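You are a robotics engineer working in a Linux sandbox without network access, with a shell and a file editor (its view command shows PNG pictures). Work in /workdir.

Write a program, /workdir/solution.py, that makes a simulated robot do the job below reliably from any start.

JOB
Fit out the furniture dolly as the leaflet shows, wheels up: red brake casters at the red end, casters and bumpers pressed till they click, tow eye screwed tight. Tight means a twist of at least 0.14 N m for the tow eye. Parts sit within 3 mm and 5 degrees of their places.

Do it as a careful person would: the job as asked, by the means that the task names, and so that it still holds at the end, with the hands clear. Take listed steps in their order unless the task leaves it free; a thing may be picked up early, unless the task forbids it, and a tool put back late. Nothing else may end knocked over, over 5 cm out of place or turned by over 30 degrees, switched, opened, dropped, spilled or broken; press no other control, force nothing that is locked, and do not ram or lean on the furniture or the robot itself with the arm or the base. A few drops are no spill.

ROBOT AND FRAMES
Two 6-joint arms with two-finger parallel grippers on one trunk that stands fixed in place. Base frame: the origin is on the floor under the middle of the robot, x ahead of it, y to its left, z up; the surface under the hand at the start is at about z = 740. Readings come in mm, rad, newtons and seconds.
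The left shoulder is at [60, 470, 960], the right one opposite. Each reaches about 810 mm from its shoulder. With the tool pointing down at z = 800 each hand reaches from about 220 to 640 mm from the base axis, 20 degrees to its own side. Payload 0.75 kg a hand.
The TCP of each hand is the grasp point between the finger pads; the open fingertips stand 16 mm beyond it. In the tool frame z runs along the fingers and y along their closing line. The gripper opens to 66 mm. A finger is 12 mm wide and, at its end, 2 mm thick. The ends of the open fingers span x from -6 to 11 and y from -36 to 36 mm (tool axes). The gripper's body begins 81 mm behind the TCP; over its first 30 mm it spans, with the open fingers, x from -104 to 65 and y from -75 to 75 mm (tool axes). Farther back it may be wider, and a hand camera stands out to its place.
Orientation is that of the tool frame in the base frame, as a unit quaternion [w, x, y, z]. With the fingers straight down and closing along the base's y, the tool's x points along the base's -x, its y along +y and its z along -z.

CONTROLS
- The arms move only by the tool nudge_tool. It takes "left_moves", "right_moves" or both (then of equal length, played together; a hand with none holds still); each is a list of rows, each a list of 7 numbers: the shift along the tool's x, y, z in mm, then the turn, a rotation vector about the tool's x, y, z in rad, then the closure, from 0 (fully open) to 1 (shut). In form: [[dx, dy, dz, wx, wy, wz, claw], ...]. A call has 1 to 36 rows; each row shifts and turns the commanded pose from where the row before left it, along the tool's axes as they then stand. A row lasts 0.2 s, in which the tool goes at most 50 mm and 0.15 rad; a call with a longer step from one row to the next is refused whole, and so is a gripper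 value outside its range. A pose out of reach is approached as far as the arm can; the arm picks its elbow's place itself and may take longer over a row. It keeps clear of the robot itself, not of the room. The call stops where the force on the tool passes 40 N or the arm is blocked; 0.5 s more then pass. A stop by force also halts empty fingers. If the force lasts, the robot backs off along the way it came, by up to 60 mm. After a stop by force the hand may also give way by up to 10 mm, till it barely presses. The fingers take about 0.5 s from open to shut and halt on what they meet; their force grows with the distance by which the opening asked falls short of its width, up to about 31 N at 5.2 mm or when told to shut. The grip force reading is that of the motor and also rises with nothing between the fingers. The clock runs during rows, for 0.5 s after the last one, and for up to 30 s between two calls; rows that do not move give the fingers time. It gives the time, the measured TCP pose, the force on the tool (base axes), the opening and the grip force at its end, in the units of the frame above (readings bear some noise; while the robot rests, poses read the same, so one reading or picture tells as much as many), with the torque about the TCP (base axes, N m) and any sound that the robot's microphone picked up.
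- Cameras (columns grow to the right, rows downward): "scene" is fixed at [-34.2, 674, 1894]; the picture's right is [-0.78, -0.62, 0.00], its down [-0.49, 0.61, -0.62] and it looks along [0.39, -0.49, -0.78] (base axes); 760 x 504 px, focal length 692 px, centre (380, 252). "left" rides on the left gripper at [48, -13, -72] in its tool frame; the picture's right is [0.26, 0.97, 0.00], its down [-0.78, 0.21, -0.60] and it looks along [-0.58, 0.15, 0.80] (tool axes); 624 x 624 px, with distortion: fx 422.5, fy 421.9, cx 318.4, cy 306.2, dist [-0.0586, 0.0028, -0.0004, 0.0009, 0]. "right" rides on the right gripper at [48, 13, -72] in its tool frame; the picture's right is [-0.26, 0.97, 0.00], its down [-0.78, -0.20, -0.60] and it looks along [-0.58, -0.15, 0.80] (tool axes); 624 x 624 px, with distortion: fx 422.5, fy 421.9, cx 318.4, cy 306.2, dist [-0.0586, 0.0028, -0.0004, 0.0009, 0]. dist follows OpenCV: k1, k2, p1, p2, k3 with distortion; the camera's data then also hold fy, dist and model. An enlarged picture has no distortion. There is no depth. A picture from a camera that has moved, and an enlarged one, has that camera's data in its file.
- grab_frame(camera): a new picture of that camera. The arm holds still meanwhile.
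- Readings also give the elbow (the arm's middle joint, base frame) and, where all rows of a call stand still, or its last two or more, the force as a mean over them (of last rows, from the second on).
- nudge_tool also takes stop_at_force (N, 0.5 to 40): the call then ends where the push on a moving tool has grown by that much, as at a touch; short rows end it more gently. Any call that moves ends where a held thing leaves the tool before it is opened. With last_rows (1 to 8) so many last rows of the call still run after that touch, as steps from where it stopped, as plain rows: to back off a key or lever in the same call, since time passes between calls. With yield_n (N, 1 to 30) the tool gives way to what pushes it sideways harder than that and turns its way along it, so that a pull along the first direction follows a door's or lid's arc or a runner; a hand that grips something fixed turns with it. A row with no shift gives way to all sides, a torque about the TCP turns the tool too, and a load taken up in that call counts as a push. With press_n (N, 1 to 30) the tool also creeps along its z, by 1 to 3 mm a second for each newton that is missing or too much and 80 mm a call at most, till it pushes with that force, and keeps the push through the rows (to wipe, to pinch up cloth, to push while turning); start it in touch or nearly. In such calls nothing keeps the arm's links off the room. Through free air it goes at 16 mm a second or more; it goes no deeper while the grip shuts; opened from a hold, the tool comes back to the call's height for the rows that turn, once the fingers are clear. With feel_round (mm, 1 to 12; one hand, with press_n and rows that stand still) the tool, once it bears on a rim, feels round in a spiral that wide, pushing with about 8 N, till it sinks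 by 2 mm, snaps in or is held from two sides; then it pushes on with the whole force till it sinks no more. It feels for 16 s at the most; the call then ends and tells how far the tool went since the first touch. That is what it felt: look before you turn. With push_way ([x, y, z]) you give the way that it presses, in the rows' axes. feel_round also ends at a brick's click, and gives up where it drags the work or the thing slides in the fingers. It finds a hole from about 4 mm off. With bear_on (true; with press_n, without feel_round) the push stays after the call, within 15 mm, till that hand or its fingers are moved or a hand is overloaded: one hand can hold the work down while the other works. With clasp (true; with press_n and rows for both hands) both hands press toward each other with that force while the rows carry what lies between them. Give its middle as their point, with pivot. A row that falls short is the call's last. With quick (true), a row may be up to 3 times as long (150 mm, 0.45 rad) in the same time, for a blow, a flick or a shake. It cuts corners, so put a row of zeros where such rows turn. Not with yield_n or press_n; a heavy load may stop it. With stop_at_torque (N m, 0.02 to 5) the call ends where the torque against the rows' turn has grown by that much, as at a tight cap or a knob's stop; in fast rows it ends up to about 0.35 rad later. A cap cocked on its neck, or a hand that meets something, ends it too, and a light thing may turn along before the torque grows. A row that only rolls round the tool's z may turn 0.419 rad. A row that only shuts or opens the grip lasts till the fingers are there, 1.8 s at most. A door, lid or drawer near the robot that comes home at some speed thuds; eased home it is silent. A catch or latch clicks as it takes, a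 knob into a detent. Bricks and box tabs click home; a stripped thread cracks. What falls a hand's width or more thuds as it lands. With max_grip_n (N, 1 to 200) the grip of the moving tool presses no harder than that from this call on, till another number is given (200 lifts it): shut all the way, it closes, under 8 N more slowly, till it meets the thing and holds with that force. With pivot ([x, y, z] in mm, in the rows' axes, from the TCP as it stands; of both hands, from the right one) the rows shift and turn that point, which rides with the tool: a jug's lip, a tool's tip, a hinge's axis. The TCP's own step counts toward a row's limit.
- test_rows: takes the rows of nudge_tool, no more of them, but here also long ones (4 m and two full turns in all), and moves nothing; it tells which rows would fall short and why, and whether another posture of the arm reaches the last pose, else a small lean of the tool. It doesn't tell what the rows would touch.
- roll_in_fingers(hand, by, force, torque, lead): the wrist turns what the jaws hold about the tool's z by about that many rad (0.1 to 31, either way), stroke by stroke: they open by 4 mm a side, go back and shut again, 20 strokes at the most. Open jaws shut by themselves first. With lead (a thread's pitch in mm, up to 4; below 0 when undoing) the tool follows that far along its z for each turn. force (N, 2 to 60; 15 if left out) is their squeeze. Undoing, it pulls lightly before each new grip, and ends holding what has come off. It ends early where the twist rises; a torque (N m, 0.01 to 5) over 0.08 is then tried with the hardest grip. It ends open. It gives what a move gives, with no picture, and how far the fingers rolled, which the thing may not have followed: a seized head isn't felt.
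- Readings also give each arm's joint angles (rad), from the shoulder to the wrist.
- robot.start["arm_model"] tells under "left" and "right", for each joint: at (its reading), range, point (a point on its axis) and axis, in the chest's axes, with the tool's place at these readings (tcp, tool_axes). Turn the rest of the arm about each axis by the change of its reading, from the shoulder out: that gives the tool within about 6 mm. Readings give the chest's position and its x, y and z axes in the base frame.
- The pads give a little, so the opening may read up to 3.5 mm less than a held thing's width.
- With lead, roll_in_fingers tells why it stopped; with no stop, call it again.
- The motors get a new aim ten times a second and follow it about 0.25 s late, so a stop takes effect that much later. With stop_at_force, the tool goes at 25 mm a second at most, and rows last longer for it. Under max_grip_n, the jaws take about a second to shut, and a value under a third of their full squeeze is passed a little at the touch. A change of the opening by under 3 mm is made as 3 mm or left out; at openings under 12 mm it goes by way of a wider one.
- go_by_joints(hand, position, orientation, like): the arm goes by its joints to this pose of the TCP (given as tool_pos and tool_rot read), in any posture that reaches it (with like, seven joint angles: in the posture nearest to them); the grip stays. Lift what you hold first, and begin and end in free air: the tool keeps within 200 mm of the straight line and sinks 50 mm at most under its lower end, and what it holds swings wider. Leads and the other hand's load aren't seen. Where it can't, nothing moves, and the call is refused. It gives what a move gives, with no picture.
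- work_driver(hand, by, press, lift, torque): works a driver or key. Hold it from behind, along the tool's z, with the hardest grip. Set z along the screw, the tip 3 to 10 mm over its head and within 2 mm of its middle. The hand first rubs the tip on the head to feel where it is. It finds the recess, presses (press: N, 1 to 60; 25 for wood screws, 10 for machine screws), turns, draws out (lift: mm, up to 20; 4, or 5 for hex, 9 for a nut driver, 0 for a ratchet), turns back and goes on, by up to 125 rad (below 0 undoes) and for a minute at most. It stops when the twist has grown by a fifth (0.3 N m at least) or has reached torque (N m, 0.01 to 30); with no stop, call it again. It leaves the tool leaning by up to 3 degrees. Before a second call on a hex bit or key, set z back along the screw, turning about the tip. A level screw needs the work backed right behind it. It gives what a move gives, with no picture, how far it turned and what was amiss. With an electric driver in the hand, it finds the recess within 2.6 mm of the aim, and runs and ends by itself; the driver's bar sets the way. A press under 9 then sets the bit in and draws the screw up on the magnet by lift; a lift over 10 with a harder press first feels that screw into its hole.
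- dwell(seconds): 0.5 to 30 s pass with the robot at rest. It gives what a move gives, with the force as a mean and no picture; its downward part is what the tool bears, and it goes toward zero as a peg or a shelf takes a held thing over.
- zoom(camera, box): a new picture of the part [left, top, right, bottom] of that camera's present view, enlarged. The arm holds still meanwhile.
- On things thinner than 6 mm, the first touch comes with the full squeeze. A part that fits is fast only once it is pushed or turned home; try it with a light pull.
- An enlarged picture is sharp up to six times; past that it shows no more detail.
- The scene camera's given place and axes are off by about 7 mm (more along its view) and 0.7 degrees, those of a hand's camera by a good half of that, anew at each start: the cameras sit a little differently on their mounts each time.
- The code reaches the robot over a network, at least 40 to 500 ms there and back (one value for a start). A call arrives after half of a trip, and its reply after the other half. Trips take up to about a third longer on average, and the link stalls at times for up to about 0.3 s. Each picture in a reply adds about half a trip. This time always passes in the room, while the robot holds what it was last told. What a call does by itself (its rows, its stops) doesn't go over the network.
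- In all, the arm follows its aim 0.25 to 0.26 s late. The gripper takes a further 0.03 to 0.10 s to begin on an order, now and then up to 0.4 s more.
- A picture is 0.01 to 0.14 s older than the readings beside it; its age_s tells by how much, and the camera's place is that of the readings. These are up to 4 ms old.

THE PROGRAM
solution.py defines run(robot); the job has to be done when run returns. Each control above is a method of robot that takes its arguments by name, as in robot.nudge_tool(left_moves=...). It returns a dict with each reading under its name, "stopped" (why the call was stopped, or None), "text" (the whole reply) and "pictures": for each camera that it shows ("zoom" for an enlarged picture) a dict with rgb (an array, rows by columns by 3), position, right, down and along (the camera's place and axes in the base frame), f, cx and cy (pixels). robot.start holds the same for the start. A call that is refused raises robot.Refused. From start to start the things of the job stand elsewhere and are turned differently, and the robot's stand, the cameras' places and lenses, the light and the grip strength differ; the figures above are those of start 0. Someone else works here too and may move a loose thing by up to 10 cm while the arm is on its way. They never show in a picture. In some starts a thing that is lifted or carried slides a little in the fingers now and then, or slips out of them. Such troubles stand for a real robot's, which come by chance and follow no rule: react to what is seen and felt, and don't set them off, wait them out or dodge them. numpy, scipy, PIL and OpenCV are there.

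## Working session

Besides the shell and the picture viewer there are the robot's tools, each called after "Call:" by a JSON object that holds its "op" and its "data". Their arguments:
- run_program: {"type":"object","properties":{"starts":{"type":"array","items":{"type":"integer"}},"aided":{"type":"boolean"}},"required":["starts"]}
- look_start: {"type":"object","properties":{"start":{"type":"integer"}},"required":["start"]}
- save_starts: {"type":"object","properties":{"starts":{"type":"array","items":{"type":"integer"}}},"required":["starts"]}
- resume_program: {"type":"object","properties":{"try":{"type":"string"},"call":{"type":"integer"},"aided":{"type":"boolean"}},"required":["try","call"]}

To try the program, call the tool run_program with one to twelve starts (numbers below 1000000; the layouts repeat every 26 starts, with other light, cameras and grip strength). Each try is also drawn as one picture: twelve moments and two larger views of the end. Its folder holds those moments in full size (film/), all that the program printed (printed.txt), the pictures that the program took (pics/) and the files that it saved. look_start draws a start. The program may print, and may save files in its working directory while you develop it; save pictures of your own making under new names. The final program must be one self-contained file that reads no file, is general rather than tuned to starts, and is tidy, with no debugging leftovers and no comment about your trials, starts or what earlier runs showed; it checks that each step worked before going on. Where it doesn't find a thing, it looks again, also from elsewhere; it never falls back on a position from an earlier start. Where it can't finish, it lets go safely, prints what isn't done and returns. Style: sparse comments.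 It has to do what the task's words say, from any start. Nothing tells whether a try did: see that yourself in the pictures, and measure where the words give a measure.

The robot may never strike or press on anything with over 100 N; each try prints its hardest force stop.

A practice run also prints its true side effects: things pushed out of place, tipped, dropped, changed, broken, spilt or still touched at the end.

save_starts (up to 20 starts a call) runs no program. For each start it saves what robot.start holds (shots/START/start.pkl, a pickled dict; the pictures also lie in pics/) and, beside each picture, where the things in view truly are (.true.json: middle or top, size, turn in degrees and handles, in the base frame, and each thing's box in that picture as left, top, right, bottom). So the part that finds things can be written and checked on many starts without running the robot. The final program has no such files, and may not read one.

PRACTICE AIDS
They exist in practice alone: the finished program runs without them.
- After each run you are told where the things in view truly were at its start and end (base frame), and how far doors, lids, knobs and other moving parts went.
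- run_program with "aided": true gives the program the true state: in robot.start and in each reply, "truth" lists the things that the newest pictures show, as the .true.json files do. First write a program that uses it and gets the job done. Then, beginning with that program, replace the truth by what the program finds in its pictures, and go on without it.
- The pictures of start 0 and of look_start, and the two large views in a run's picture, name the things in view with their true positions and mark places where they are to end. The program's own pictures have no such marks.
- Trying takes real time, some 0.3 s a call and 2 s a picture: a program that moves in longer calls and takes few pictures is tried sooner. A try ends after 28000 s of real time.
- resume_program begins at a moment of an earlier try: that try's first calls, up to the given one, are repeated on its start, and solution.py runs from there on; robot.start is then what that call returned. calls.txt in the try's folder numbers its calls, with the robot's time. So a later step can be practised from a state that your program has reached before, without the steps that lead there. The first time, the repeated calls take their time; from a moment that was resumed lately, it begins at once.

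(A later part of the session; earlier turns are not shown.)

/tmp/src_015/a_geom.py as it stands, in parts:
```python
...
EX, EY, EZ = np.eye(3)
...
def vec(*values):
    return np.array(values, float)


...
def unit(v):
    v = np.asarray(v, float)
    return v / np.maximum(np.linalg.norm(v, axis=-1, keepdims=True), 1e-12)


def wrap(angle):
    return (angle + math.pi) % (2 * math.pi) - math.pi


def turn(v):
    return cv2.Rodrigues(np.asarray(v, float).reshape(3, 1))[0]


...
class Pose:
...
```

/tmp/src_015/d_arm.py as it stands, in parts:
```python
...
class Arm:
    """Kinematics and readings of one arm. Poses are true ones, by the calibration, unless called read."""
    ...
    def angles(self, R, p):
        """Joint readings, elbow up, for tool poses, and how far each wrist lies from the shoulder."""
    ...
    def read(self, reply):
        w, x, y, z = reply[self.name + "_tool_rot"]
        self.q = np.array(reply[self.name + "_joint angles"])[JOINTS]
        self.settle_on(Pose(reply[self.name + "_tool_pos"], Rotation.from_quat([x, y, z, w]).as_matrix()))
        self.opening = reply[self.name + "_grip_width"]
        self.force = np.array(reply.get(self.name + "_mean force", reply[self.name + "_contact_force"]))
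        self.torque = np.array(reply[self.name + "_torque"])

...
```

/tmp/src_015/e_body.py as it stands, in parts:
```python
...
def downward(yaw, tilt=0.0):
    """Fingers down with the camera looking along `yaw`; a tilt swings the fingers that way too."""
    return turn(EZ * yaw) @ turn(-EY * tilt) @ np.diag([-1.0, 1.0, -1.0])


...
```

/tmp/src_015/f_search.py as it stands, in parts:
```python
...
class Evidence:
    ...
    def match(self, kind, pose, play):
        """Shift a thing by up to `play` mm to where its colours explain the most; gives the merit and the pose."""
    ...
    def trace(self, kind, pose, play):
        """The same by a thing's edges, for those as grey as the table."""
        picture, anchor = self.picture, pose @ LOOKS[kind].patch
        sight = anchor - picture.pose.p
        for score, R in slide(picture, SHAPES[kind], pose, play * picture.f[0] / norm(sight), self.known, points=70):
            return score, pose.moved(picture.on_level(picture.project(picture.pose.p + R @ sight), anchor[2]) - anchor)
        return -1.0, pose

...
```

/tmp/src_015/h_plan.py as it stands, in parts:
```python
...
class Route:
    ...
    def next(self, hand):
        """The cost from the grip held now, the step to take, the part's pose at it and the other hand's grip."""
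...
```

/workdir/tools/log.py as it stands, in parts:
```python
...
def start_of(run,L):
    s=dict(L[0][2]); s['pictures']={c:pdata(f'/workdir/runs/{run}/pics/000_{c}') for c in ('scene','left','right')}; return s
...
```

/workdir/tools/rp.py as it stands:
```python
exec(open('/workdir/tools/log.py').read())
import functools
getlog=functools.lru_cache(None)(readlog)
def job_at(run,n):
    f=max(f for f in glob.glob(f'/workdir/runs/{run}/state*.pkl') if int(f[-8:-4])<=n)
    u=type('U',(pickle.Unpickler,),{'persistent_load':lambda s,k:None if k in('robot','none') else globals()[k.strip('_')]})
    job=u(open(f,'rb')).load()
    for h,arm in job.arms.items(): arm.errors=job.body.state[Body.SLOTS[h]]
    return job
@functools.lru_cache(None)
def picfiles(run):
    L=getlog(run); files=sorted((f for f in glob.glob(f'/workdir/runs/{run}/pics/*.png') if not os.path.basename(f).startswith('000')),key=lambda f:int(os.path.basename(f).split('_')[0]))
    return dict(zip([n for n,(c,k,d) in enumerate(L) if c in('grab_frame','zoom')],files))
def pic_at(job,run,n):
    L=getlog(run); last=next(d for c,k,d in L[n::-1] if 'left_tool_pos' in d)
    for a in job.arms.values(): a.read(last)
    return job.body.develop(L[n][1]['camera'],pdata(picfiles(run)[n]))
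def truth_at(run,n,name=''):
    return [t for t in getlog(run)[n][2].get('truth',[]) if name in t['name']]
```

View /tmp/a.png

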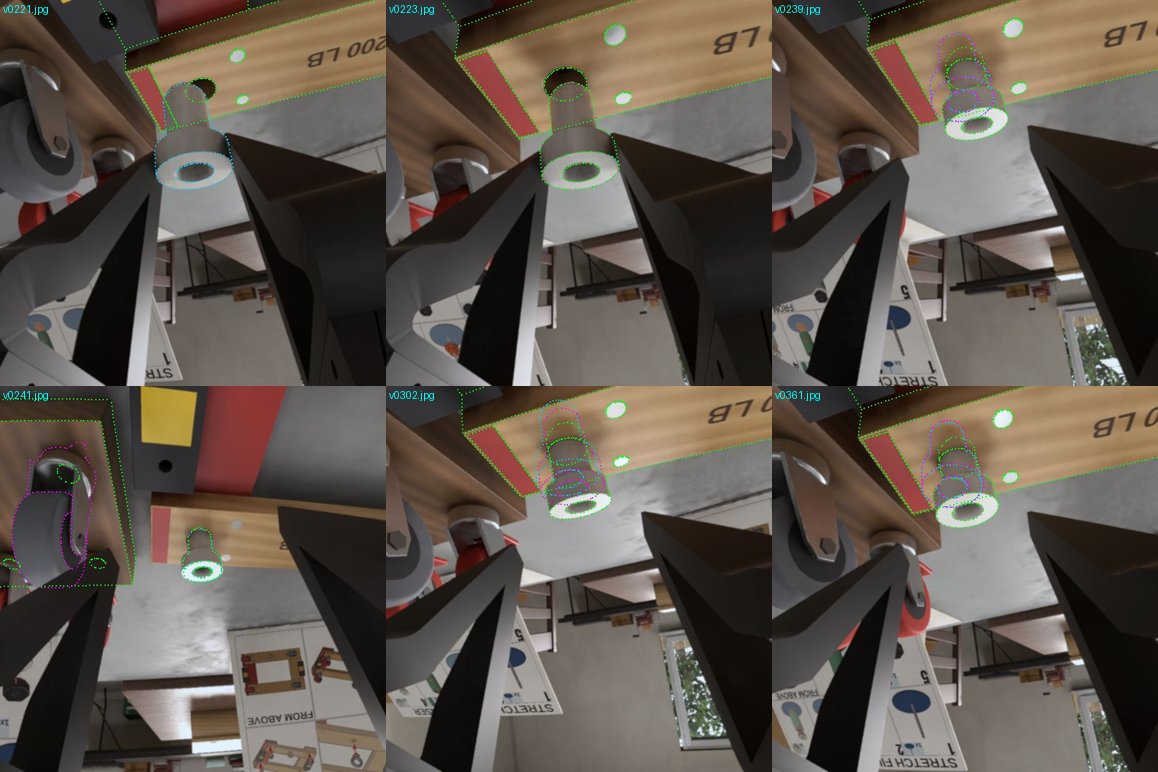

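```bash
cd /workdir; cat tools/log.py; cat > tools/relerr.py <<'E'
# relative error (true-est) of held part minus frame at each sight, split along the view ray / across
exec(open('/workdir/tools/rp.py').read())
import re,sys,collections
rows=collections.defaultdict(list)
for run in sys.argv[1:]:
    L=getlog(run); by=collections.defaultdict(list); ctx={}
    inside=False
    for line in open(f'/workdir/runs/{run}/trace.txt'):
        w=line.split()
        if len(w)<3 or not w[0].isdigit(): continue
        if w[2]=='approach': inside=True
        if w[2] in('lower','take','!!'): inside=False
        m=re.match(r'\s*(\d+)\s+\d+\s+\. ([a-z ]+) ([\d.]+)/(\d+) .*true\[(.*)\]/(\d+)',line)
        if m and inside: by[int(m[1])].append((m[2],float(m[3]),np.array(eval(m[5]),float)))
    for n,f in by.items():
        fr=[x for x in f if x[0]=='frame']; pa=[x for x in f if x[0] not in('frame',) and 'block' not in x[0]]
        if not fr or not pa: continue
        best=pa[0]
        for x in pa[1:]:
            if x[1]>best[1]+.05: best=x
        cam=list(L[n][2]['pics'].values())[0]; hand=L[n][1]['camera']
        last=next(d for c,k,d in L[n::-1] if 'left_tool_pos' in d)
        w,x,y,z=last[hand+'_tool_rot']; T=Pose(last[hand+'_tool_pos'],Rotation.from_quat([x,y,z,w]).as_matrix())
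        ray=unit(T@vec(3,0,11)-EZ*15-np.array(cam['position'])); fw=unit(ray*(1,1,0)); sd=np.cross(EZ,fw)
        e=best[2]-fr[-1][2]
        rows[best[0].split()[-1]].append((run[-2:],n,hand[0],round(math.degrees(math.acos(-ray[2]))),best[1],e@fw,e@sd,e[2]))
for k,v in rows.items():
    print(k)
    for r in sorted({(x[0],x[2]) for x in v}):
        a=np.array([x[3:] for x in v if (x[0],x[2])==r]); print('  ',r,len(a),'ray %.0f score %.2f'%tuple(a[:,:2].mean(0)),'fw/side/z',a[:,2:].mean(0).round(1),'sd',a[:,2:].std(0).round(1))
E
python3 tools/relerr.py 015_start{1,2,3,7,9,12}
```

```text
exec(open('/workdir/tools/dev.py').read())
def readlog(run):
    L=[];f=open(f'/workdir/runs/{run}/log.pkl','rb')
    while True:
        try: L.append(pickle.load(f))
        except EOFError: return L
def start_of(run,L):
    s=dict(L[0][2]); s['pictures']={c:pdata(f'/workdir/runs/{run}/pics/000_{c}') for c in ('scene','left','right')}; return s
def pictures_of(run,L):
    """[(file, camera, last readings, reply)] of all pictures taken by grab_frame/zoom"""
    files=sorted(f for f in glob.glob(f'/workdir/runs/{run}/pics/*.png') if not os.path.basename(f).startswith('000')); out=[]; last=L[0][2]; k=0
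    for name,kw,d in L[1:]:
        if 'left_tool_pos' in d: last=d
        if name in('grab_frame','zoom'): out.append((files[k],kw['camera'],last,d)); k+=1
    return out
def body_of(run,L):
    class R: start=start_of(run,L)
    return Body(R)
bumper
   ('12', 'l') 2 ray 38 score 0.71 fw/side/z [-2.1 -0.1  0.5] sd [0.1 0.5 0.5]
   ('12', 'r') 2 ray 40 score 0.77 fw/side/z [-0.4 -0.6  0.5] sd [0.6 0.4 1.5]
   ('t1', 'l') 2 ray 37 score 0.78 fw/side/z [ 0.8 -0.8  0. ] sd [0.2 0.5 0. ]
   ('t1', 'r') 2 ray 59 score 0.74 fw/side/z [ 1.8 -0.3 -1. ] sd [0.5 0.2 0. ]
   ('t2', 'l') 2 ray 15 score 0.76 fw/side/z [-1.6 -1.2  0. ] sd [0. 0. 0.]
   ('t2', 'r') 2 ray 49 score 0.66 fw/side/z [-1.3 -1.7 -0.5] sd [0.6 0.4 0.5]
   ('t3', 'l') 2 ray 25 score 0.74 fw/side/z [0. 0. 0.] sd [0. 0. 0.]
   ('t3', 'r') 4 ray 59 score 0.82 fw/side/z [-0.5  0.  -0.8] sd [0.5 0.7 0.4]
   ('t7', 'l') 5 ray 43 score 0.65 fw/side/z [-0.9  1.1  0.2] sd [0.5 1.1 0.4]
   ('t9', 'l') 6 ray 50 score 0.74 fw/side/z [-0.7 -0.1 -0.8] sd [0.7 0.4 0.7]
eye
   ('12', 'l') 2 ray 24 score 0.80 fw/side/z [-0.1 -0.5  2.5] sd [0.1 0.5 1.5]
   ('t1', 'l') 4 ray 26 score 0.66 fw/side/z [ 0.4 -0.2  0. ] sd [0.4 0.2 0. ]
   ('t2', 'l') 2 ray 25 score 0.71 fw/side/z [ 0.3 -0.4  0. ] sd [0.3 0.4 0. ]
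   ('t3', 'l') 3 ray 24 score 0.83 fw/side/z [ 0.2 -1.4  0.3] sd [0.  0.  0.5]
   ('t7', 'l') 2 ray 26 score 0.85 fw/side/z [0.3 0.4 0.5] sd [1.6 0.8 1.5]
   ('t9', 'l') 2 ray 24 score 0.64 fw/side/z [-0.3 -0.4  1.5] sd [0.3 0.4 2.5]
bushing
   ('t1', 'l') 9 ray 52 score 0.85 fw/side/z [ 1.6  0.9 -0.7] sd [0.8 1.3 0.5]
   ('t2', 'l') 6 ray 50 score 0.84 fw/side/z [ 1.5  0.1 -1.3] sd [1.5 0.4 1.4]
   ('t2', 'r') 2 ray 40 score 0.80 fw/side/z [ 0.4 -1.  -0.5] sd [0.3 0.4 0.5]
   ('t3', 'l') 14 ray 53 score 0.74 fw/side/z [-1.3 -2.4  1.7] sd [4.1 5.7 4.1]
   ('t3', 'r') 18 ray 58 score 0.70 fw/side/z [2.9 0.5 1.4] sd [6.3 0.7 6.4]
   ('t7', 'l') 11 ray 47 score 0.76 fw/side/z [ 0.9 -0.1 -0.9] sd [0.9 1.  0.9]
   ('t7', 'r') 5 ray 58 score 0.68 fw/side/z [ 0.3 -0.3  0. ] sd [1.1 1.6 1.1]
caster
   ('t1', 'r') 14 ray 47 score 0.71 fw/side/z [-0.5 -0.  -0.4] sd [1.5 0.5 0.9]
   ('t2', 'l') 8 ray 49 score 0.72 fw/side/z [-1.1 -0.3 -0.1] sd [1.  0.6 1.2]
   ('t2', 'r') 2 ray 58 score 0.63 fw/side/z [0.7 0.1 1. ] sd [0.1 0.7 0. ]
   ('t7', 'l') 6 ray 51 score 0.75 fw/side/z [-1.3 -0.7 -0.3] sd [1.3 1.1 1.7]
   ('t7', 'r') 3 ray 53 score 0.70 fw/side/z [-0.3  0.2  0.7] sd [0.8 0.5 0.5]
```

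```bash
cd /workdir; cut -c1-110 runs/015_start7/trace.txt | grep -v "^ *[0-9]* *[0-9]* *\. " | grep -v "first\|cheapest\|stand_in\|enter [LR]\|approach" | awk '/=== fill bushing/{f=1} f' | sed 's/  */ /g' | head -170
```

```text
 251 551 === fill bushing cpu 63
 251 551 take bushing(534,226,28|0/1) True
 256 560 trim 0 [-0.9 0.3 0.3] -> [-0.9 0.3 0.3]
 257 562 grip [26.5]
 259 563 next left = (1.3 goal (540,-19,41|45/0) None)
 259 563 drop_in L (540,-19,41|45/0) seat[-125, 82]
 269 576 trim 5 [-1.6 1.4 -2.4] -> [-0.2 0.3 0. ]
 270 576 trim 0 [-0.1 0.2 -0.1] -> [-0.1 0.2 -0.1]
 271 578 lower to 30.1 f0: [ 0.6 -2. 31.8] 0.4deg F [ 1.8 -2.9 3.6] open 26.5
 272 579 lower to 27.8 f0: [ 0.1 -1.7 28.7] 0.4deg F [-1.6 1. 4. ] open 26.5
 273 580 lower to 24.7 f0: [ 0.4 -1.8 28.8] 0.4deg F [-1.1 0. 5.6] open 26.5
 274 582 lower to 22.3 f0: [ 1.6 -1.9 28.9] 0.7deg F [-3.1 2.5 7.1] open 26.5
 280 588 trim 4 [ 0.9 -2.2 3.2] -> [ 0.4 -0.1 -1.8]
 281 589 lower to 31.8 f0: [ 1.1 -1.2 36.1] 0.5deg F [-8.2 9.3 2.5] open 26.5
 282 590 lower to 29.6 f0: [ 1.2 -1.9 36.3] 0.8deg F [0.4 0.7 3.2] open 26.5
 283 592 lower to 27.3 f0: [ 0.3 -0.8 34. ] 0.4deg F [-4.2 4.4 2.9] open 26.5
 284 593 lower to 30.0 f0: [ 1.5 -1.2 34.3] 0.8deg F [ 3.7 -4.5 2.5] open 26.5
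 285 594 lower to 27.8 f0: [ 1.3 0.6 31.7] 0.5deg F [ 1.8 -1.9 2.4] open 26.5
 286 596 lower to 27.7 f0: [ 1. -0.3 32.8] 0.4deg F [-10.9 10.9 1.3] open 26.5
 287 597 lower to 26.3 f0: [ 1.5 -1.6 34.5] 0.8deg F [-5.8 7.5 2.1] open 26.5
 288 598 lower to 25.5 f0: [ 1.6 -1.8 34. ] 0.8deg F [-9.5 10.2 3.3] open 26.5
 289 600 lower to 22.5 f0: [ 0.9 -3.3 30.3] 1.1deg F [ 3.1 -1.8 3.5] open 26.5
 290 601 lower to 26.3 f0: [ 0.4 -2.2 29.3] 0.8deg F [-0.7 -0.6 5.3] open 26.5
 291 603 lower to 22.8 f0: [ 0.3 -2.2 29.2] 0.7deg F [-4.9 4.2 6.7] open 26.5
 292 604 lower to 20.2 f0: [ 0.6 -2. 29.3] 0.7deg F [-4.7 3.6 7.4] open 26.5
 297 609 trim 3 [ 0.3 -1.5 -2.2] -> [ 0.4 -0.5 -0.4]
 298 610 lower to 30.4 f0: [ 0.7 -3.6 35. ] 0.3deg F [-11.1 12.9 1.9] open 26.5
 299 612 lower to 28.5 f0: [ 2. -1.9 32.6] 0.6deg F [ 0.1 -0.7 2.7] open 26.5
 300 613 lower to 28.6 f0: [ 2. -1.8 32.1] 0.6deg F [ 0.5 -0.7 3.3] open 26.5
 301 614 lower to 25.6 f0: [ 2.2 -1.4 30.5] 0.7deg F [ 1.6 -1.3 3.3] open 26.5
 302 616 lower to 21.5 f0: [ 2. -1.8 29.3] 0.6deg F [-11.1 10.9 6.5] open 26.5
 303 617 lower to 17.8 f0: [ 2.7 -2.8 29.1] 0.9deg F [-6.6 6.8 7.9] open 26.5
 308 622 trim 2 [-0.9 2.2 -2.3] -> [ 0.3 -0.3 -0.7]
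 309 622 trim 0 [ 0.3 -0.2 -0.7] -> [ 0.3 -0.2 -0.7]
 310 624 lower to 30.7 f0: [ 2.1 2.3 33.4] 0.3deg F [ 2.8 -3.9 2.6] open 26.5
 311 625 lower to 26.9 f0: [-0.2 0.1 30.3] 0.3deg F [-8.6 9.7 3. ] open 26.5
 312 626 lower to 26.3 f0: [ 0.6 1.1 26. ] 0.1deg F [-10.6 10.6 3.2] open 26.5
 313 628 lower to 22.0 f0: [ 1.3 -0.4 22.7] 0.0deg F [-13.3 14.8 4.5] open 26.4
 314 629 lower to 20.0 f0: [ 2. -1.7 23.1] 0.6deg F [ 0.7 -0.8 3.7] open 26.3
 315 630 lower to 17.5 f0: [ 1.7 -1.4 19.9] 0.6deg F [0.3 0.4 3.3] open 26.3
 315 630 enter = (540,-20,41|45/0)
 316 632 lower to 2.0 f0: [ 3.7 -3.3 14.7] 1.6deg F [-15.7 16.9 12.6] open 26.1
 317 634 lower to 2.0 f5: [ 3.5 -3. 14.4] 1.3deg F [-8.1 9.4 19.3] open 26.0
 320 637 sits L bushing(540,-20,41|45/0) seat[-125, 82] = None
 320 637 drop_in = False
 320 637 === fill bushing cpu 66
 320 637 take bushing(540,-21,41|45/0) True
 323 649 !! Trouble take the bushing is not where it was
 323 649 empty_hands 
 325 653 === fill bushing cpu 67
 327 655 scene_views 
 332 663 scene_views = 
 332 663 take bushing(540,-14,69|-1/0) True
 339 678 trim 2 [1.8 0. 3. ] -> [-0.1 0.7 -0.9]
 340 680 grip [26.8]
 342 681 next right = (0.3 goal (540,-20,41|-15/0) None)
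 342 681 drop_in R (540,-20,41|-15/0) seat[-125, 82]
 347 689 trim 0 [ 0.4 -0. -0.2] -> [ 0.4 -0. -0.2]
 352 694 trim 4 [ 1.4 0.9 -1.1] -> [-0.1 -0. 0.2]
 353 695 lower to 29.8 f0: [ 0.9 0.6 31.2] 0.2deg F [-12.5 -12.2 1.5] open 26.8
 354 696 lower to 27.2 f0: [ 0.7 0.8 28.5] 0.4deg F [3.2 2.8 4.7] open 26.8
 355 697 lower to 24.5 f0: [ 1.2 1.3 28.4] 0.6deg F [1.8 2.6 6.2] open 26.8
 356 699 lower to 21.9 f0: [ 1.5 1.2 28.4] 0.6deg F [-11.7 -10.4 7.3] open 26.8
 359 702 trim 0 [ 0. -0.4 1.7] -> [ 0. -0.4 1.7]
 360 702 trim 0 [ 0.1 -0.3 1.6] -> [ 0.1 -0.3 1.6]
 361 704 lower to 28.4 f0: [-0.8 -0.5 24.9] 0.2deg F [4.9 6. 3.8] open 26.8
 362 705 lower to 20.9 f0: [ 0. 0.3 24.4] 0.3deg F [-15.7 -14.7 3.8] open 26.8
 363 706 lower to 17.9 f0: [ 0.9 0.6 23.9] 0.4deg F [-14.2 -12.7 6.6] open 26.8
 364 708 lower to 15.0 f0: [ 1.6 1.2 23.1] 0.7deg F [3.2 2.5 8.4] open 26.8
 364 708 enter = (541,-24,41|-17/0)
 365 710 lower to 2.0 f0: [ 2.2 1.7 17.3] 1.0deg F [-4.1 -4.7 14.5] open 26.8
 366 712 lower to 2.0 f5: [ 2.1 1.8 17. ] 0.8deg F [-0. -0.4 18.9] open 26.8
 369 715 sits R bushing(541,-24,41|-17/0) seat[-125, 82] = None
 369 715 drop_in = False
 369 715 === fill bushing cpu 74
 369 715 take bushing(541,-24,41|-17/0) True
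 371 718 !! Trouble take the bushing is not where it was
 371 718 empty_hands 
 373 722 === fill bushing cpu 75
 375 724 scene_views 
 380 731 scene_views = 
 380 731 take bushing(539,-16,69|-1/0) True
 388 748 trim 3 [-1.2 1.3 3.9] -> [-0.9 -0.8 -1. ]
 389 750 grip [26.5]
 391 751 next right = (0.8 goal (539,-26,41|-17/0) None)
 391 751 drop_in R (539,-26,41|-17/0) seat[-125, 82]
 396 758 trim 1 [-2.3 1. 0.5] -> [ 0.3 -0.3 1.6]
 397 760 lower to 28.4 f0: [-0.9 -1.4 27.2] 0.1deg F [1.4 2.6 3. ] open 26.5
 398 761 lower to 23.2 f0: [-1. 0.2 23.3] 0.3deg F [-5.9 -4.4 3.4] open 26.4
 399 762 lower to 20.0 f0: [-0.7 -0.2 19.3] 0.1deg F [-10.4 -10.6 4.1] open 26.4
 399 762 enter = (537,-28,41|-18/0)
 400 764 lower to 2.0 f0: [ 1.7 1.8 10.2] 0.6deg F [-8.7 -3.9 8.6] open 26.3
 401 766 lower to 2.0 f5: [-0.1 0.1 2.6] 0.4deg F [ 1.1 3.4 10.4] open 26.3
 404 769 sits R bushing(537,-28,41|-18/0) seat[-125, 82] = 0.4
 404 769 drop_in = True
 404 769 === fill bushing cpu 81
 404 769 take bushing(428,225,28|0/1) True
 411 791 trim 0 [-0.1 1.1 0.4] -> [-0.1 1.1 0.4]
 412 792 grip [26.8]
 414 794 next left = (0.0 goal (531,137,41|142/0) None)
 414 794 drop_in L (531,137,41|142/0) seat[-125, -82]
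 422 809 trim 4 [ 1.1 -0.1 -2.1] -> [-0.1 0. -0.1]
 423 810 lower to 30.1 f0: [ 1.8 -0.8 32.4] 0.7deg F [-0.8 1. 3.3] open 26.8
 424 811 lower to 28.4 f0: [-0.9 1. 27.3] 0.4deg F [-9. 6.7 1.3] open 26.8
 425 812 lower to 23.3 f0: [-0.5 -0.5 24. ] 0.2deg F [ 1.6 -1.2 6.7] open 26.8
 426 814 lower to 20.0 f0: [-0.9 0.4 18.4] 0.4deg F [-8.8 5.6 2.3] open 26.8
 426 814 enter = (530,135,41|142/0)
 427 816 lower to 2.0 f0: [-0.2 -0.5 2.9] 0.2deg F [ 4. -3.2 8.3] open 26.8
 430 818 sits L bushing(530,135,41|142/0) seat[-125, -82] = 0.7
 430 818 drop_in = True
 430 818 === fill bushing cpu 85
 430 818 take bushing(291,387,28|-1/0) True
 438 832 trim 3 [ 0.9 -2.4 0.4] -> [-0.1 -0.7 -1.3]
 439 833 grip [26.3]
 441 834 next left = (0.0 goal (287,-40,41|82/0) None)
 441 834 drop_in L (287,-40,41|82/0) seat[125, 82]
 451 850 trim 6 [ 0. -2.4 2.1] -> [-0.1 -1. 0.2]
 458 856 trim 6 [-0.2 -0.9 0.2] -> [0.3 0.3 2.5]
 465 863 trim 6 [0.3 0.2 2.3] -> [-1.2 3.2 -2.4]
 466 864 lower to 32.4 f0: [ 0.5 -0.8 33. ] 0.3deg F [ 5.3 -12.9 -2.8] open 26.1
 467 865 lower to 29.0 f0: [ 0.6 1.1 29.9] 0.1deg F [ 1.3 -3.8 3.4] open 26.1
 468 866 lower to 25.9 f0: [-0.9 1. 23.3] 0.3deg F [-4.4 11.2 2.2] open 26.1
 469 868 lower to 20.0 f0: [-0.2 0.3 19.8] 0.2deg F [-5.5 12.3 2.4] open 26.1
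 469 868 enter = (287,-40,41|82/0)
 470 870 lower to 2.0 f0: [ 0.6 -0.7 4.2] 0.4deg F [ 0.7 -1.1 4.4] open 26.0
 473 872 sits L bushing(287,-40,41|82/0) seat[125, 82] = 0.9
 473 872 drop_in = True
 473 872 === fill bushing cpu 88
 473 872 take bushing(291,176,30|1/1) True
 481 886 trim 3 [-0.5 1.4 -1. ] -> [-0.8 0.3 0.5]
 482 888 grip [25.7]
 484 889 next left = (0.0 goal (281,125,41|102/0) None)
 484 889 drop_in L (281,125,41|102/0) seat[125, -82]
 495 914 trim 6 [-1.7 0.2 -1.8] -> [ 0.3 -0.4 -0.4]
 496 915 lower to 30.4 f0: [-0.6 1.5 28.4] 0.4deg F [-7.1 7.6 2.4] open 25.7
 497 916 lower to 24.4 f0: [ 1. -0.6 24. ] 0.3deg F [-4.8 7.6 2.2] open 25.7
 498 918 lower to 20.0 f0: [ 0.6 -0.5 20.7] 0.2deg F [ 1.4 -1.9 3.5] open 25.7
 498 918 enter = (281,124,41|102/0)
 499 920 lower to 2.0 f0: [0.1 0.2 2.9] 0.1deg F [ 0.7 -0.7 4.1] open 25.7
 502 922 sits L bushing(281,124,41|102/0) seat[125, -82] = 1.4
 502 922 drop_in = True
 502 922 === fill plain caster cpu 91
 502 922 take plain caster(446,-141,33|4/1) True
 510 944 trim 2 [2.2 0. 1.1] -> [-0.1 0.4 -0.4]
 511 946 grip [25.4]
 513 947 next right = (5.6 rest (445,-137,33|120/0) None)
 513 947 set_down R (445,-137,33|120/0)
 521 959 trim 4 [-0.2 -0.9 -1.6] -> [-0.3 0.2 0.9]
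 522 960 lower to 31.1 f0: [ 0.3 1.7 32.5] 0.4deg F [-0.2 -0.3 1.6] open 25.4
 523 961 lower to 28.5 f0: [-0.5 -0.1 28.5] 0.4deg F [3. 2. 2.8] open 25.4
 524 962 lower to 24.5 f0: [-1. 0.3 23.1] 0.2deg F [-1.5 -0.8 1.8] open 25.4
 524 962 enter = (443,-138,34|121/0)
 525 964 lower to 2.0 f0: [-0.2 -0.6 2.4] 0.1deg F [2.7 2.3 2.4] open 25.4
 527 967 take plain caster(443,-138,34|121/0) True
 535 987 trim 2 [ 4.7 -0.2 2.5] -> [-1.2 -0.1 -0.2]
 536 988 grip [25.4]
 538 989 next left = (1.5 goal (530,135,51|102/0) None)
 538 989 press_home L (530,135,51|102/0) seat[-125, -82]
 544 998 trim 2 [ 1.6 -0.2 -2.4] -> [0.4 0. 1.6]
 545 1000 lower to 30.4 f0: [-0.4 1.3 28.6] 0.5deg F [-11.6 4.3 0.9] open 25.4
 546 1001 lower to 24.6 f0: [ 0.9 0.5 24.3] 0.2deg F [-11.5 6.4 2.5] open 25.4
 547 1002 lower to 22.0 f0: [ 1.3 -0.4 22.9] 0.4deg F [0.6 2.7 5. ] open 25.4
 547 1002 enter = (532,134,51|102/0)
 548 1004 lower to 1.0 f4: [-0.5 -0.7 1.8] 0.4deg F [0.4 2.8 8.7] open 25.4
 549 1006 lower to 1.3 f11: [-0.4 -0.5 1.4] 0.2deg F [-8.9 3.8 14.6] open 25.4
 550 1007 HEARD snap
 550 1007 lower to 0.9 f17: [-0.8 -0.1 0.5] 0.2deg F [-1.9 0.3 19.4] open 25.4
 553 1010 sits L plain caster(532,134,51|102/0) seat[-125, -82] = 0.5
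 553 1010 press_home = True
 553 1010 === fill plain caster cpu 98
```

```bash
cd /workdir; cat tools/dev.py | head -40; cat exp/base.py | head -60; ls exp; cat > /tmp/q.py <<'E'
exec(open('/workdir/tools/rp.py').read())
L=getlog('015_start7')
print({k:v for k,v in L[0][2].items() if k not in('truth','pics')})
for n in (281,282): print(L[n][1]); print({k:v for k,v in L[n][2].items() if k not in('truth','pics')})
E
python3 /tmp/q.py
```

```text
import glob,json,pickle,sys,time,os
from PIL import Image
for _f in sorted(glob.glob(os.environ.get('SRC','/workdir/src')+'/[a-z]_*.py')): exec(compile(open(_f).read(),_f,'exec'))
np.set_printoptions(precision=2,suppress=True,linewidth=220)
def pdata(path):
    path=path.replace('.png',''); j=json.load(open(path+'.json')); j['rgb']=np.array(Image.open(path+'.png').convert('RGB')); return j
def load(path): return Picture(pdata(path))
def draw(pic,items,scale=1,img=None,others=()):
    img=cv2.resize(np.clip(pic.rgb,0,255).astype(np.uint8),None,fx=scale,fy=scale,interpolation=cv2.INTER_CUBIC) if img is None else img
    for it in items:
        solids,pose=it[:2]; col=it[2] if len(it)>2 else (0,255,0)
        e=Edges(pic,solids,pose,others,3.0)
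        for p,l in zip(e.pixels,e.loose):
            x,y=np.rint((p+.5)*scale-.5).astype(int)
            img[max(y,0):y+2,max(x,0):x+2]=(0,200,255) if l else col
    return img
def sheet(ims,cols,scale=1,path='/tmp/a.png'):
    ims=[cv2.resize(i,None,fx=scale,fy=scale,interpolation=cv2.INTER_AREA) for i in ims]
    h=max(i.shape[0] for i in ims);w=max(i.shape[1] for i in ims)
    W=np.zeros((h*(-(-len(ims)//cols)),w*cols,3),np.uint8)
    for k,i in enumerate(ims): W[k//cols*h:k//cols*h+i.shape[0],k%cols*w:k%cols*w+i.shape[1]]=i
    Image.fromarray(W).save(path)
def qR(q): return Rotation.from_quat([q[1],q[2],q[3],q[0]]).as_matrix()
def truth(s):
    T={}
    for c in('scene','left','right'):
        for t in json.load(open(f'/workdir/shots/{s}/pics/000_{c}.true.json'))['things']: T[(t['name'],tuple(t['centre']))]=t
    return list(T.values())
def darkmask(p,k=21):
    p.hidden=cv2.dilate(cv2.morphologyEx(((p.rgb.max(2)<62)&(np.ptp(p.rgb,axis=2)<14)).astype(np.uint8),cv2.MORPH_OPEN,np.ones((k,k),np.uint8)),np.ones((9,9),np.uint8))>0
def merit(pic,solids,pose,others=(),backdrop='table'):
    e=Edges(pic,solids,pose,others,1.5,backdrop)
    if not len(e.points): return 0,0
    v=np.clip(e.response(pic,e.pixels[:,None],1.0)[:,0],0,2)
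    return float(v@e.weight),float(e.weight@pic.shows(e.pixels))
def tune(shape,g,views,steps,rounds=2,cov=None):
    # views: list of [pic,pose,others]
    for r in range(rounds):
        for k,st in steps.items():
            vals=g[k]+st*np.arange(-4,5); sc=[]
import numpy as np, pickle, cv2
from scipy.spatial.transform import Rotation as Rot
np.set_printoptions(precision=1,suppress=True,linewidth=200)
def qR(q): return Rot.from_quat([q[1],q[2],q[3],q[0]]).as_matrix()
def Rq(R):
    x,y,z,w=Rot.from_matrix(R).as_quat(); return [w,x,y,z]
def rv(v): return Rot.from_rotvec(v).as_matrix()
def log(R): return Rot.from_matrix(R).as_rotvec()
DOWN=np.diag([-1.,1,-1])
def ori(yaw,tilt=0): return rv([0,0,np.radians(yaw)])@rv([0,-np.radians(tilt),0])@DOWN
class X:
    def __init__(s,robot):
        s.r=robot; s.last=robot.start; s.log=[]
        s.cmd={h:s.pose(h) for h in('left','right')}; s.claw={'left':0,'right':0}
        s.rec('start',robot.start)
    def pose(s,h): return np.array(s.last[h+'_tool_pos']),qR(s.last[h+'_tool_rot'])
    def rec(s,tag,r):
        if 'left_tool_pos' in r: s.last=r
        d={k:v for k,v in r.items() if k!='pictures'}
        d['pics']={k:{a:b for a,b in v.items() if a!='rgb'} for k,v in r.get('pictures',{}).items()}
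        d['tag']=tag; d['cmd']=dict(s.cmd)
        s.log.append(d); pickle.dump(s.log,open('log.pkl','wb')); return r
    def go(s,h,p,R=None,claw=None,v=30,w=.12,still=0,quiet=False,**kw):
        p=np.array(p,float); p0,R0=s.cmd[h]
        if R is None: R=R0
        if claw is not None: s.claw[h]=claw
        a=log(R0.T@R); n=int(max(1,np.ceil(np.linalg.norm(p-p0)/v),np.ceil(np.linalg.norm(a)/w)))
        rows=[]
        for i in range(n):
            Ri=R0@rv(a*i/n); rows.append([*map(float,Ri.T@(p-p0)/n),*map(float,a/n),s.claw[h]])
        rows+=[[0,0,0,0,0,0,s.claw[h]]]*still
        s.cmd[h]=(p,R)
        for k in range(0,len(rows),36):
            r=s.rec('go',s.r.nudge_tool(**{h+'_moves':rows[k:k+36]},**kw))
        q,Q=s.pose(h)
        if not quiet: print(h,'t',r['t'],'cmd',p,'err',q-p,np.degrees(log(Q@R.T)),'F',r[h+'_contact_force'],'w',r[h+'_grip_width'],r['stopped'],list(r.get('pictures',{})))
        return r
    def pic(s,c): return s.rec('pic '+c,s.r.grab_frame(camera=c))
    def zoom(s,c,b): return s.rec('zoom '+c,s.r.zoom(camera=c,box=[int(x) for x in b]))
    def zoom_at(s,P,half):
        c=s.r.start['pictures']['scene']; d=np.array(P)-c['position']
        u=c['cx']+c['f']*d@c['right']/(d@c['along']); v=c['cy']+c['f']*d@c['down']/(d@c['along'])
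        return s.zoom('scene',[max(0,u-half*1.5),max(0,v-half),min(760,u+half*1.5),min(504,v+half)])
base.py
e1.py
e2.py
e3.py
e4.py
e5.py
e6.py
e7.py
spy.py
trace.py
views.py
{'stopped': None, 't': 0.0, 'left_tool_pos': [359.8, 213.1, 987.8], 'left_tool_rot': [-0.003, 0.001, 1.0, 0.003], 'left_contact_force': [0.1, 0.2, 0.2], 'left_torque': [0.0, -0.01, 0.0], 'left_grip_width': 66.0, 'left_grip_force': 0.0, 'left_joint angles': [0.709, 0.148, 0.0, 1.625, -0.002, 1.379, 0.707], 'left_elbow': [138.0, 403.1, 1248.0], 'right_tool_pos': [335.2, -114.0, 1005.4], 'right_tool_rot': [-0.004, -0.001, 1.0, -0.005], 'right_contact_force': [0.5, -0.6, 0.1], 'right_torque': [-0.02, 0.0, 0.0], 'right_grip_width': 66.0, 'right_grip_force': 0.1, 'right_joint angles': [0.913, 0.328, 0.0, 1.309, 0.0, 1.518, 0.909], 'right_elbow': [153.9, -349.2, 1225.1], 'chest position': [-0.1, -0.0, 960.0], 'chest axes': [[1.0, 0.0, 0.0], [0.0, 1.0, 0.0], [0.0, 0.0, 1.0]], 'arm_model': {'left': {'at': [0.7093, 0.14783, 0.0, 1.62577, -0.00105, 1.37829, 0.70773], 'range': [[-3.05433, 3.05433], [-1.81514, 1.22173], [0.0, 0.0], [0.03491, 3.10669], [-3.05433, 3.05433], [-1.8326, 2.19911], [-3.05433, 3.05433]], 'point': [[60.0, 470.0, -48.0], [60.0, 470.0, 0.0], [60.0, 470.0, 0.0], [138.2, 402.9, 288.0], [286.9, 275.3, 247.7], [361.2, 211.5, 227.6], [360.5, 212.3, 122.8]], 'axis': [[0.0, 0.0, -1.0], [0.6512, 0.7589, 0.0], [0.0, 0.0, 0.0], [0.6512, 0.7589, 0.0], [-0.7433, 0.6379, 0.2013], [0.6514, 0.7587, 0.0011], [0.007, -0.0074, 0.9999]], 'slides': [False, False, False, False, False, False, False], 'tcp': [359.9, 213.0, 27.8], 'tool_axes': [[-1.0, 0.0009, 0.0062], [0.0009, 1.0, 0.0074], [-0.0062, 0.0074, -1.0]]}, 'right': {'at': [0.91298, 0.32795, 0.0, 1.309, 0.0007, 1.51826, 0.91019], 'range': [[-3.05433, 3.05433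], [-1.81514, 1.22173], [0.0, 0.0], [0.03491, 3.10669], [-3.05433, 3.05433], [-1.8326, 2.19911], [-3.05433, 3.05433]], 'point': [[60.0, -470.0, -48.1], [60.0, -470.0, 0.0], [60.0, -470.0, 0.0], [153.5, -348.9, 264.8], [275.6, -191.0, 251.6], [336.6, -112.0, 245.0], [335.6, -113.1, 140.3]], 'axis': [[0.0, 0.0, 1.0], [-0.7913, 0.6114, 0.0], [0.0, 0.0, 0.0], [-0.7913, 0.6114, 0.0], [0.6101, 0.7896, -0.0661], [-0.7913, 0.6114, 0.0006], [-0.0089, -0.0104, -0.9999]], 'slides': [False, False, False, False, False, False, False], 'tcp': [334.9, -114.1, 45.3], 'tool_axes': [[-1.0, -0.0019, 0.0081], [-0.002, 0.9999, -0.0104], [-0.0081, -0.0104, -0.9999]]}}}
{'left_moves': [[19.937873155971147, -1.9481607326742392, 17.18318284356593, -0.005421240290610792, 0.02066959500350846, 0.004685665703276113, 1.0], [0.0, 0.0, 0.0, 0.0, 0.0, 0.0, 1.0], [0.0, 0.0, 0.0, 0.0, 0.0, 0.0, 1.0]]}
{'stopped': None, 't': 588.8, 'left_tool_pos': [541.2, -19.9, 831.7], 'left_tool_rot': [0.344, 0.338, 0.864, -0.143], 'left_contact_force': [-8.9, 10.5, 3.7], 'left_mean force': [-8.18, 9.3, 2.5], 'left_torque': [0.18, 0.2, 0.03], 'left_grip_width': 26.5, 'left_grip_force': 32.7, 'left_joint angles': [0.801, 0.913, 0.0, 1.072, -0.058, 0.396, 0.098], 'left_elbow': [251.0, 272.8, 1096.1], 'right_tool_pos': [290.2, -440.7, 966.3], 'right_tool_rot': [0.026, -0.009, 1.0, -0.003], 'right_contact_force': [-0.5, 0.0, 0.5], 'right_mean force': [0.01, 0.04, -0.46], 'right_torque': [0.01, -0.01, -0.02], 'right_grip_width': 56.7, 'right_grip_force': 0.1, 'right_joint angles': [0.138, -0.403, 0.0, 2.292, -0.014, 1.203, 0.124], 'right_elbow': [-2.0, -479.0, 1259.1], "left joints allow a turn about the tool's z of": [3.142, -2.967], 'chest position': [-0.1, -0.0, 960.0], 'chest axes': [[1.0, 0.0, 0.0], [0.0, 1.0, 0.0], [0.0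, 0.0, 1.0]]}
{'left_moves': [[0.7588831825308944, 0.029005394262128448, -0.27170042853015275, -1.6717745481803315e-05, 0.0019072484066307344, 8.542456221687343e-05, 1.0], [2.3202252200047724, -0.014450907235300292, 2.2778788312177767, 0.000240223128322879, 0.0012738277311488465, 0.0001577670264955335, 1.0], [0.0, 0.0, 0.0, 0.0, 0.0, 0.0, 1.0], [0.0, 0.0, 0.0, 0.0, 0.0, 0.0, 1.0]]}
{'stopped': None, 't': 590.2, 'left_tool_pos': [541.2, -20.6, 831.9], 'left_tool_rot': [0.347, 0.338, 0.863, -0.142], 'left_contact_force': [0.2, -1.0, 3.1], 'left_mean force': [0.37, 0.65, 3.17], 'left_torque': [0.05, 0.12, 0.0], 'left_grip_width': 26.5, 'left_grip_force': 32.9, 'left_joint angles': [0.803, 0.913, 0.0, 1.072, -0.073, 0.391, 0.112], 'left_elbow': [249.9, 273.0, 1096.0], 'right_tool_pos': [290.3, -440.7, 966.3], 'right_tool_rot': [0.026, -0.009, 1.0, -0.003], 'right_contact_force': [0.8, -0.5, 0.2], 'right_mean force': [-0.05, 0.05, 0.27], 'right_torque': [-0.02, -0.01, -0.01], 'right_grip_width': 56.7, 'right_grip_force': 0.0, 'right_joint angles': [0.138, -0.403, 0.0, 2.292, -0.014, 1.203, 0.124], 'right_elbow': [-2.0, -479.0, 1259.1], "left joints allow a turn about the tool's z of": [3.142, -2.967], 'chest position': [-0.1, -0.0, 960.0], 'chest axes': [[1.0, 0.0, 0.0], [0.0, 1.0, 0.0], [0.0, 0.0, 1.0]]}
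```

```bash
cd /workdir; cat > tools/cmd.py <<'E'
exec(open('/workdir/tools/rp.py').read())
def track(run,hand,d0=(0,0,0)):
    """exact command reconstruction: list of (n, q, aim path[list], stopped, reply)"""
    L=getlog(run); s=start_of(run,L); arm=Arm(hand,s)
    cmd=Pose(arm.read_pose.p+d0,downward(0)); out=[]
    for n,(c,k,d) in enumerate(L):
        if 'left_tool_pos' not in d or c=='start': continue
        rows=k.get(hand+'_moves') or []; path=[]
        for r in rows:
            cmd=cmd@Pose(r[:3],turn(r[3:6])); path.append(arm.angles(cmd.R,cmd.p)[0])
        arm.read(d)
        if d.get('stopped') and rows: break
        out.append((n,arm.q.copy(),path,arm.angles(cmd.R,cmd.p),d))
    return arm,out
E
cat > /tmp/q.py <<'E'
exec(open('/workdir/tools/cmd.py').read())
np.set_printoptions(precision=1,suppress=True,linewidth=200)
arm,T=track('015_start7','left')
print(len(T),T[-1][0])
pq=pa=None
for n,q,path,(aim,span),d in T:
    if pq is not None and path and n<135: print(n,len(path),'%3.0f'%span,'daim',''.join('%6.0f'%v for v in (aim-pa)*1000),' dq',''.join('%6.0f'%v for v in (q-pq)*1000),' lag',''.join('%6.1f'%v for v in wrap(q-aim)*1000)) if np.abs(aim-pa).max()<.2 else print(n,len(path),'%3.0f'%span,'big ',''.join('%6s'%('+' if v>0 else '-') for v in (path[-1]-path[max(-4,-len(path))])),' '*39,' lag',''.join('%6.1f'%v for v in wrap(q-aim)*1000))
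    pq,pa=q,aim
E
python3 /tmp/q.py
```

```text
192 234
6 24 503 big       -     +     +     -     -     +                                          lag    2.9  -4.3 -12.3  -3.4  13.1   1.3
8 18 572 big       +     +     +     +     -     -                                          lag    2.1  -1.0 -17.1  -5.0  19.7   2.8
10 28 594 big       -     -     -     -     -     -                                          lag   -0.6   9.5 -13.4  -0.0  17.8  -8.6
12 23 301 big       -     -     -     -     -     -                                          lag   14.9  11.1  -7.7   1.1  13.0  13.1
20 17 378 big       +     +     +     -     -     +                                          lag   -6.1 -19.7  -2.7   0.9  12.5 -12.6
22 8 355 big       +     +     +     -     -     +                                          lag   -2.7 -14.0  -5.6   5.3  12.6  -6.5
24 4 353 daim      7    35     8   -31   -53    33  dq      8    35    12   -32   -60    35  lag   -1.1 -13.9  -1.1   4.5   5.8  -4.2
25 2 353 daim      0     0    -0   -17     0    16  dq     -0     5    -1   -10     1     8  lag   -1.5  -9.2  -2.1  11.1   7.0 -11.8
26 2 360 daim     -3    -0   -29    21    33   -24  dq      0     0   -19    11    27   -14  lag    1.4  -8.7   8.1   0.7   0.7  -1.8
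27 2 360 daim     -0     0     0     0    10    -0  dq     -1    -0    -4     3    14    -6  lag    0.7  -9.1   4.3   3.4   4.7  -7.5
28 2 355 daim     -3     0    18    -0   -25     8  dq     -1     0     4    -0   -18    10  lag    2.7  -9.0  -9.8   3.2  11.9  -5.4
29 3 355 daim      0     0     0     0     0     0  dq     -0     1     0    -0     1     0  lag    2.5  -7.8  -9.7   3.0  12.6  -5.4
30 3 360 daim     -0  -120   -20    35    94   -49  dq     -2   -84   -10    34    87   -47  lag    0.1  28.5   0.5   2.4   5.2  -3.5
32 27 495 big       -     -     -     -     -     -                                          lag    1.5  -2.9   1.6 -12.2  14.7  17.5
34 5 491 daim    110    45    22   -17   -74    96  dq    112    44     6   -19   -74    93  lag    3.2  -3.7 -14.1 -14.2  14.1  14.4
36 2 491 daim      0    -0     0   -32    15    29  dq      0     4     2   -26     7    21  lag    3.4  -0.2 -12.1  -8.5   6.1   6.3
37 2 487 daim     10   -55    20   -19   -36    19  dq      7   -10    16   -22   -29    22  lag    0.7  45.0 -16.5 -11.4  13.9   9.3
38 2 492 daim     -0    -0   -26    -0    26     0  dq      0    -1    -9     8    23   -11  lag    1.1  43.9   0.4  -2.6  10.7  -2.5
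39 2 492 daim      0     0     0    -7   -16    10  dq      1    -0    -5   -13    -9    14  lag    1.7  43.6  -5.0  -8.9  18.0   1.0
40 2 492 daim      0    -0     0     8    21    -0  dq     -1    -1    -1     4    10     8  lag    1.1  42.2  -6.0 -12.9   7.2   8.7
41 2 488 daim      0     0    20     0   -27    -9  dq      1    -2    16    -0   -21   -11  lag    1.8  39.7 -10.2 -13.3  12.6   6.8
42 3 487 daim      0    44     6     5   -16    -0  dq     -1    -1    11     6   -19    -1  lag    0.4  -5.2  -5.0 -12.8  10.3   6.4
43 3 490 daim     -0     4   -15    -0    -0     0  dq      1     5    -4    -0    -1     2  lag    1.0  -4.0   6.1 -12.8   9.1   8.3
44 4 490 daim      0     7    -0     0   -13    -6  dq      1     6    -3     5    -3   -13  lag    1.5  -4.7   3.3  -8.3  19.6   1.8
45 3 487 daim      0    -0    17    -5     1     7  dq     -2     1     4     4    -3    -2  lag   -0.7  -3.3 -10.4   0.3  16.0  -7.6
46 4 487 daim      1     8    -0     0    -9    -0  dq      1     5     2    -2    -8     3  lag   -0.5  -6.3  -8.7  -2.4  16.6  -4.0
47 3 487 daim     -0    -0     0     1     0    -0  dq     -0    -0     2     3    -4    -3  lag   -0.9  -6.4  -6.3  -0.6  12.5  -6.6
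48 4 489 daim     -0     5   -14    -0    -6    -1  dq      4     7    -7    -7    -0     7  lag    2.9  -4.0   1.4  -7.1  17.7   1.4
49 4 491 daim      0    26    -6    -1    -4    -0  dq     -1    20    -0     3   -12     1  lag    1.6 -10.2   7.5  -2.8   9.0   2.4
50 3 489 daim      3    19     9    -3     5    -0  dq     -0     3    -3     0     2    -0  lag   -1.5 -26.1  -5.0  -0.0   5.7   2.2
51 3 488 daim      0    15     7    -2     0    -0  dq      1     2     2    -3    -8     2  lag   -0.8 -38.6  -9.5  -0.6  -2.7   4.4
52 6 491 daim     -0   -42   -19     6   -12     1  dq      2     0    -1    -4     1     4  lag    1.1   3.3   8.4 -10.2  10.3   7.8
53 3 490 daim    -11  -138     3   -17   103    25  dq     -7   -99   -12    -8   106    18  lag    4.3  42.2  -6.4  -1.6  13.5   0.7
55 17 523 big       +     +     +     -     -     +                                          lag    3.8  -8.7  -0.8  -0.5   9.4   3.8
57 2 525 daim      0    41   -18   -20   -28    19  dq     -3    42    -6   -16   -29    10  lag    0.8  -8.0  10.9   3.5   8.5  -5.7
58 2 525 daim     -0     0    -0    21    -0   -20  dq     -0     6   -11    18     3   -19  lag    0.4  -2.1   0.1   0.3  11.4  -3.8
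59 2 525 daim     -0     0    -0     7    21    -0  dq     -0     1    -0     6    15     0  lag    0.4  -1.2  -0.3  -0.8   4.8  -3.2
60 2 523 daim      6    38    15   -60   -55    60  dq      6    28    14   -55   -48    63  lag    0.3 -10.9  -1.6   4.5  11.9  -0.4
69 3 523 daim      0     0     0     0     0     0  dq     -2    -1     3     0    -4    -0  lag    0.1  -7.2   9.2  -0.2   1.4   0.1
70 26 433 big       +     -     +     -     +     +                                          lag   -4.3  40.5  -9.0  14.9   2.9 -15.2
71 3 437 daim      7     2   -20    10     7    -0  dq     10    -2    -1     5    11     4  lag   -1.0  37.2  10.1   9.7   7.3 -10.6
72 2 437 daim    -13    -2    -0    -3   -16    -9  dq     -6    -1    -2    -3   -10   -15  lag    6.1  38.3   8.1   9.5  12.7 -17.0
73 3 437 daim      0     0     0     0     0     0  dq     -6    -7    -4     2    -4    -3  lag    0.1  31.7   4.0  11.2   9.0 -19.7
74 3 440 daim      1  -123   -12   125    95  -171  dq      1  -127    -1   110    88  -149  lag    0.4  27.4  15.2  -4.0   1.7   2.4
77 36 304 big       -     -     +     +     +     +                                          lag   -0.4  16.1  -8.6   2.7   0.2  -9.7
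78 3 304 daim      0     0     0     0     0     0  dq     -1     1     0     0     1    -1  lag   -0.9  16.6  -8.3   3.0   1.4 -10.3
79 21 500 big       -     +     +     -     -     +                                          lag    6.4  -9.6   4.5  -3.0   0.9   2.6
81 2 500 daim     -2    28    -0     0   -40     9  dq     -4    30     3    -1   -37     7  lag    4.2  -6.9   7.9  -4.1   4.2   0.2
82 2 504 daim      7     0   -23    -0    18     0  dq      2     1   -16     1    17     3  lag   -0.1  -5.7  14.2  -2.4   3.6   3.6
83 2 504 daim     -0    -0     0     0   -14   -12  dq     -1     0    -5     2    -5   -14  lag   -1.1  -5.5   9.7  -0.8  12.7   1.2
84 2 504 daim      0    -0    -0    10    16    -0  dq      1    -0     1     4     2    -2  lag   -0.5  -5.5  10.4  -6.8  -1.2  -1.0
85 2 499 daim      0    32    32   -25   -68    27  dq      0    33    11   -17   -51    24  lag   -0.5  -4.7 -10.5   1.5  15.7  -4.8
94 3 499 daim      0     0     0     0     0     0  dq      0     1    -1     0     0    -0  lag   -0.0   1.0  -8.5  -0.1  15.2  -4.4
95 26 490 daim    -79   -59    49   -17   -12    61  dq    -69   -22    43    -9    -9    52  lag    9.7  37.2 -13.7   8.1  18.1 -13.9
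96 3 489 daim     -7    -2     6     1    -5    -4  dq     -7    -3     7    -1    -7     1  lag    9.4  36.0 -12.7   6.0  15.5  -8.7
97 2 493 daim     13    -0   -20    -1    15     7  dq      4     0    -9     1    14     3  lag    0.6  36.6  -1.3   8.1  14.7 -13.0
98 3 493 daim      0     0     0     0     0     0  dq      0    -1    -1     1    -3    -2  lag    0.6  35.9  -1.9   9.1  11.2 -15.2
99 3 498 daim     -1   -99   -31    43   124   -62  dq      2  -103   -10    27   107   -35  lag    2.8  31.4  19.1  -6.9  -6.1  11.7
102 25 308 big       -     -     -     -     -     -                                          lag    3.0  18.6 -14.0   2.0   3.1  -3.1
123 25 538 big       +     +     +     +     -     -                                          lag    3.8  -8.8 -11.4 -16.4  16.9   9.7
125 9 567 big       +     +     +     +     -     -                                          lag    1.5  -0.2  -7.9 -15.6  16.2  10.2
127 4 568 daim      7    15   -10    14   -27   -16  dq      6    12     4    20   -32   -21  lag   -0.2  -2.7   6.1  -9.4  10.7   5.3
128 2 569 daim     -8    -0   -10   -13    26    13  dq     -5     3   -16   -10    28     9  lag    2.6   0.8   0.7  -6.4  12.4   1.3
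129 3 569 daim      0     0     0     0     0     0  dq      1    -0     1    -5    -5     6  lag    3.8   0.3   1.7 -11.3   7.8   7.6
130 3 567 daim     -0   -96    22   -20    48    31  dq     -2   -50    18   -20    41    23  lag    1.8  46.1  -2.7 -11.4   1.2  -0.5
132 17 557 big       -     -     -     -     -     -                                          lag    2.3  -4.2  -0.2 -11.1  14.6   8.6
134 5 582 big       +     +     +     +     -     -                                          lag    2.6  -0.2 -12.3 -11.7  12.9  12.4
```

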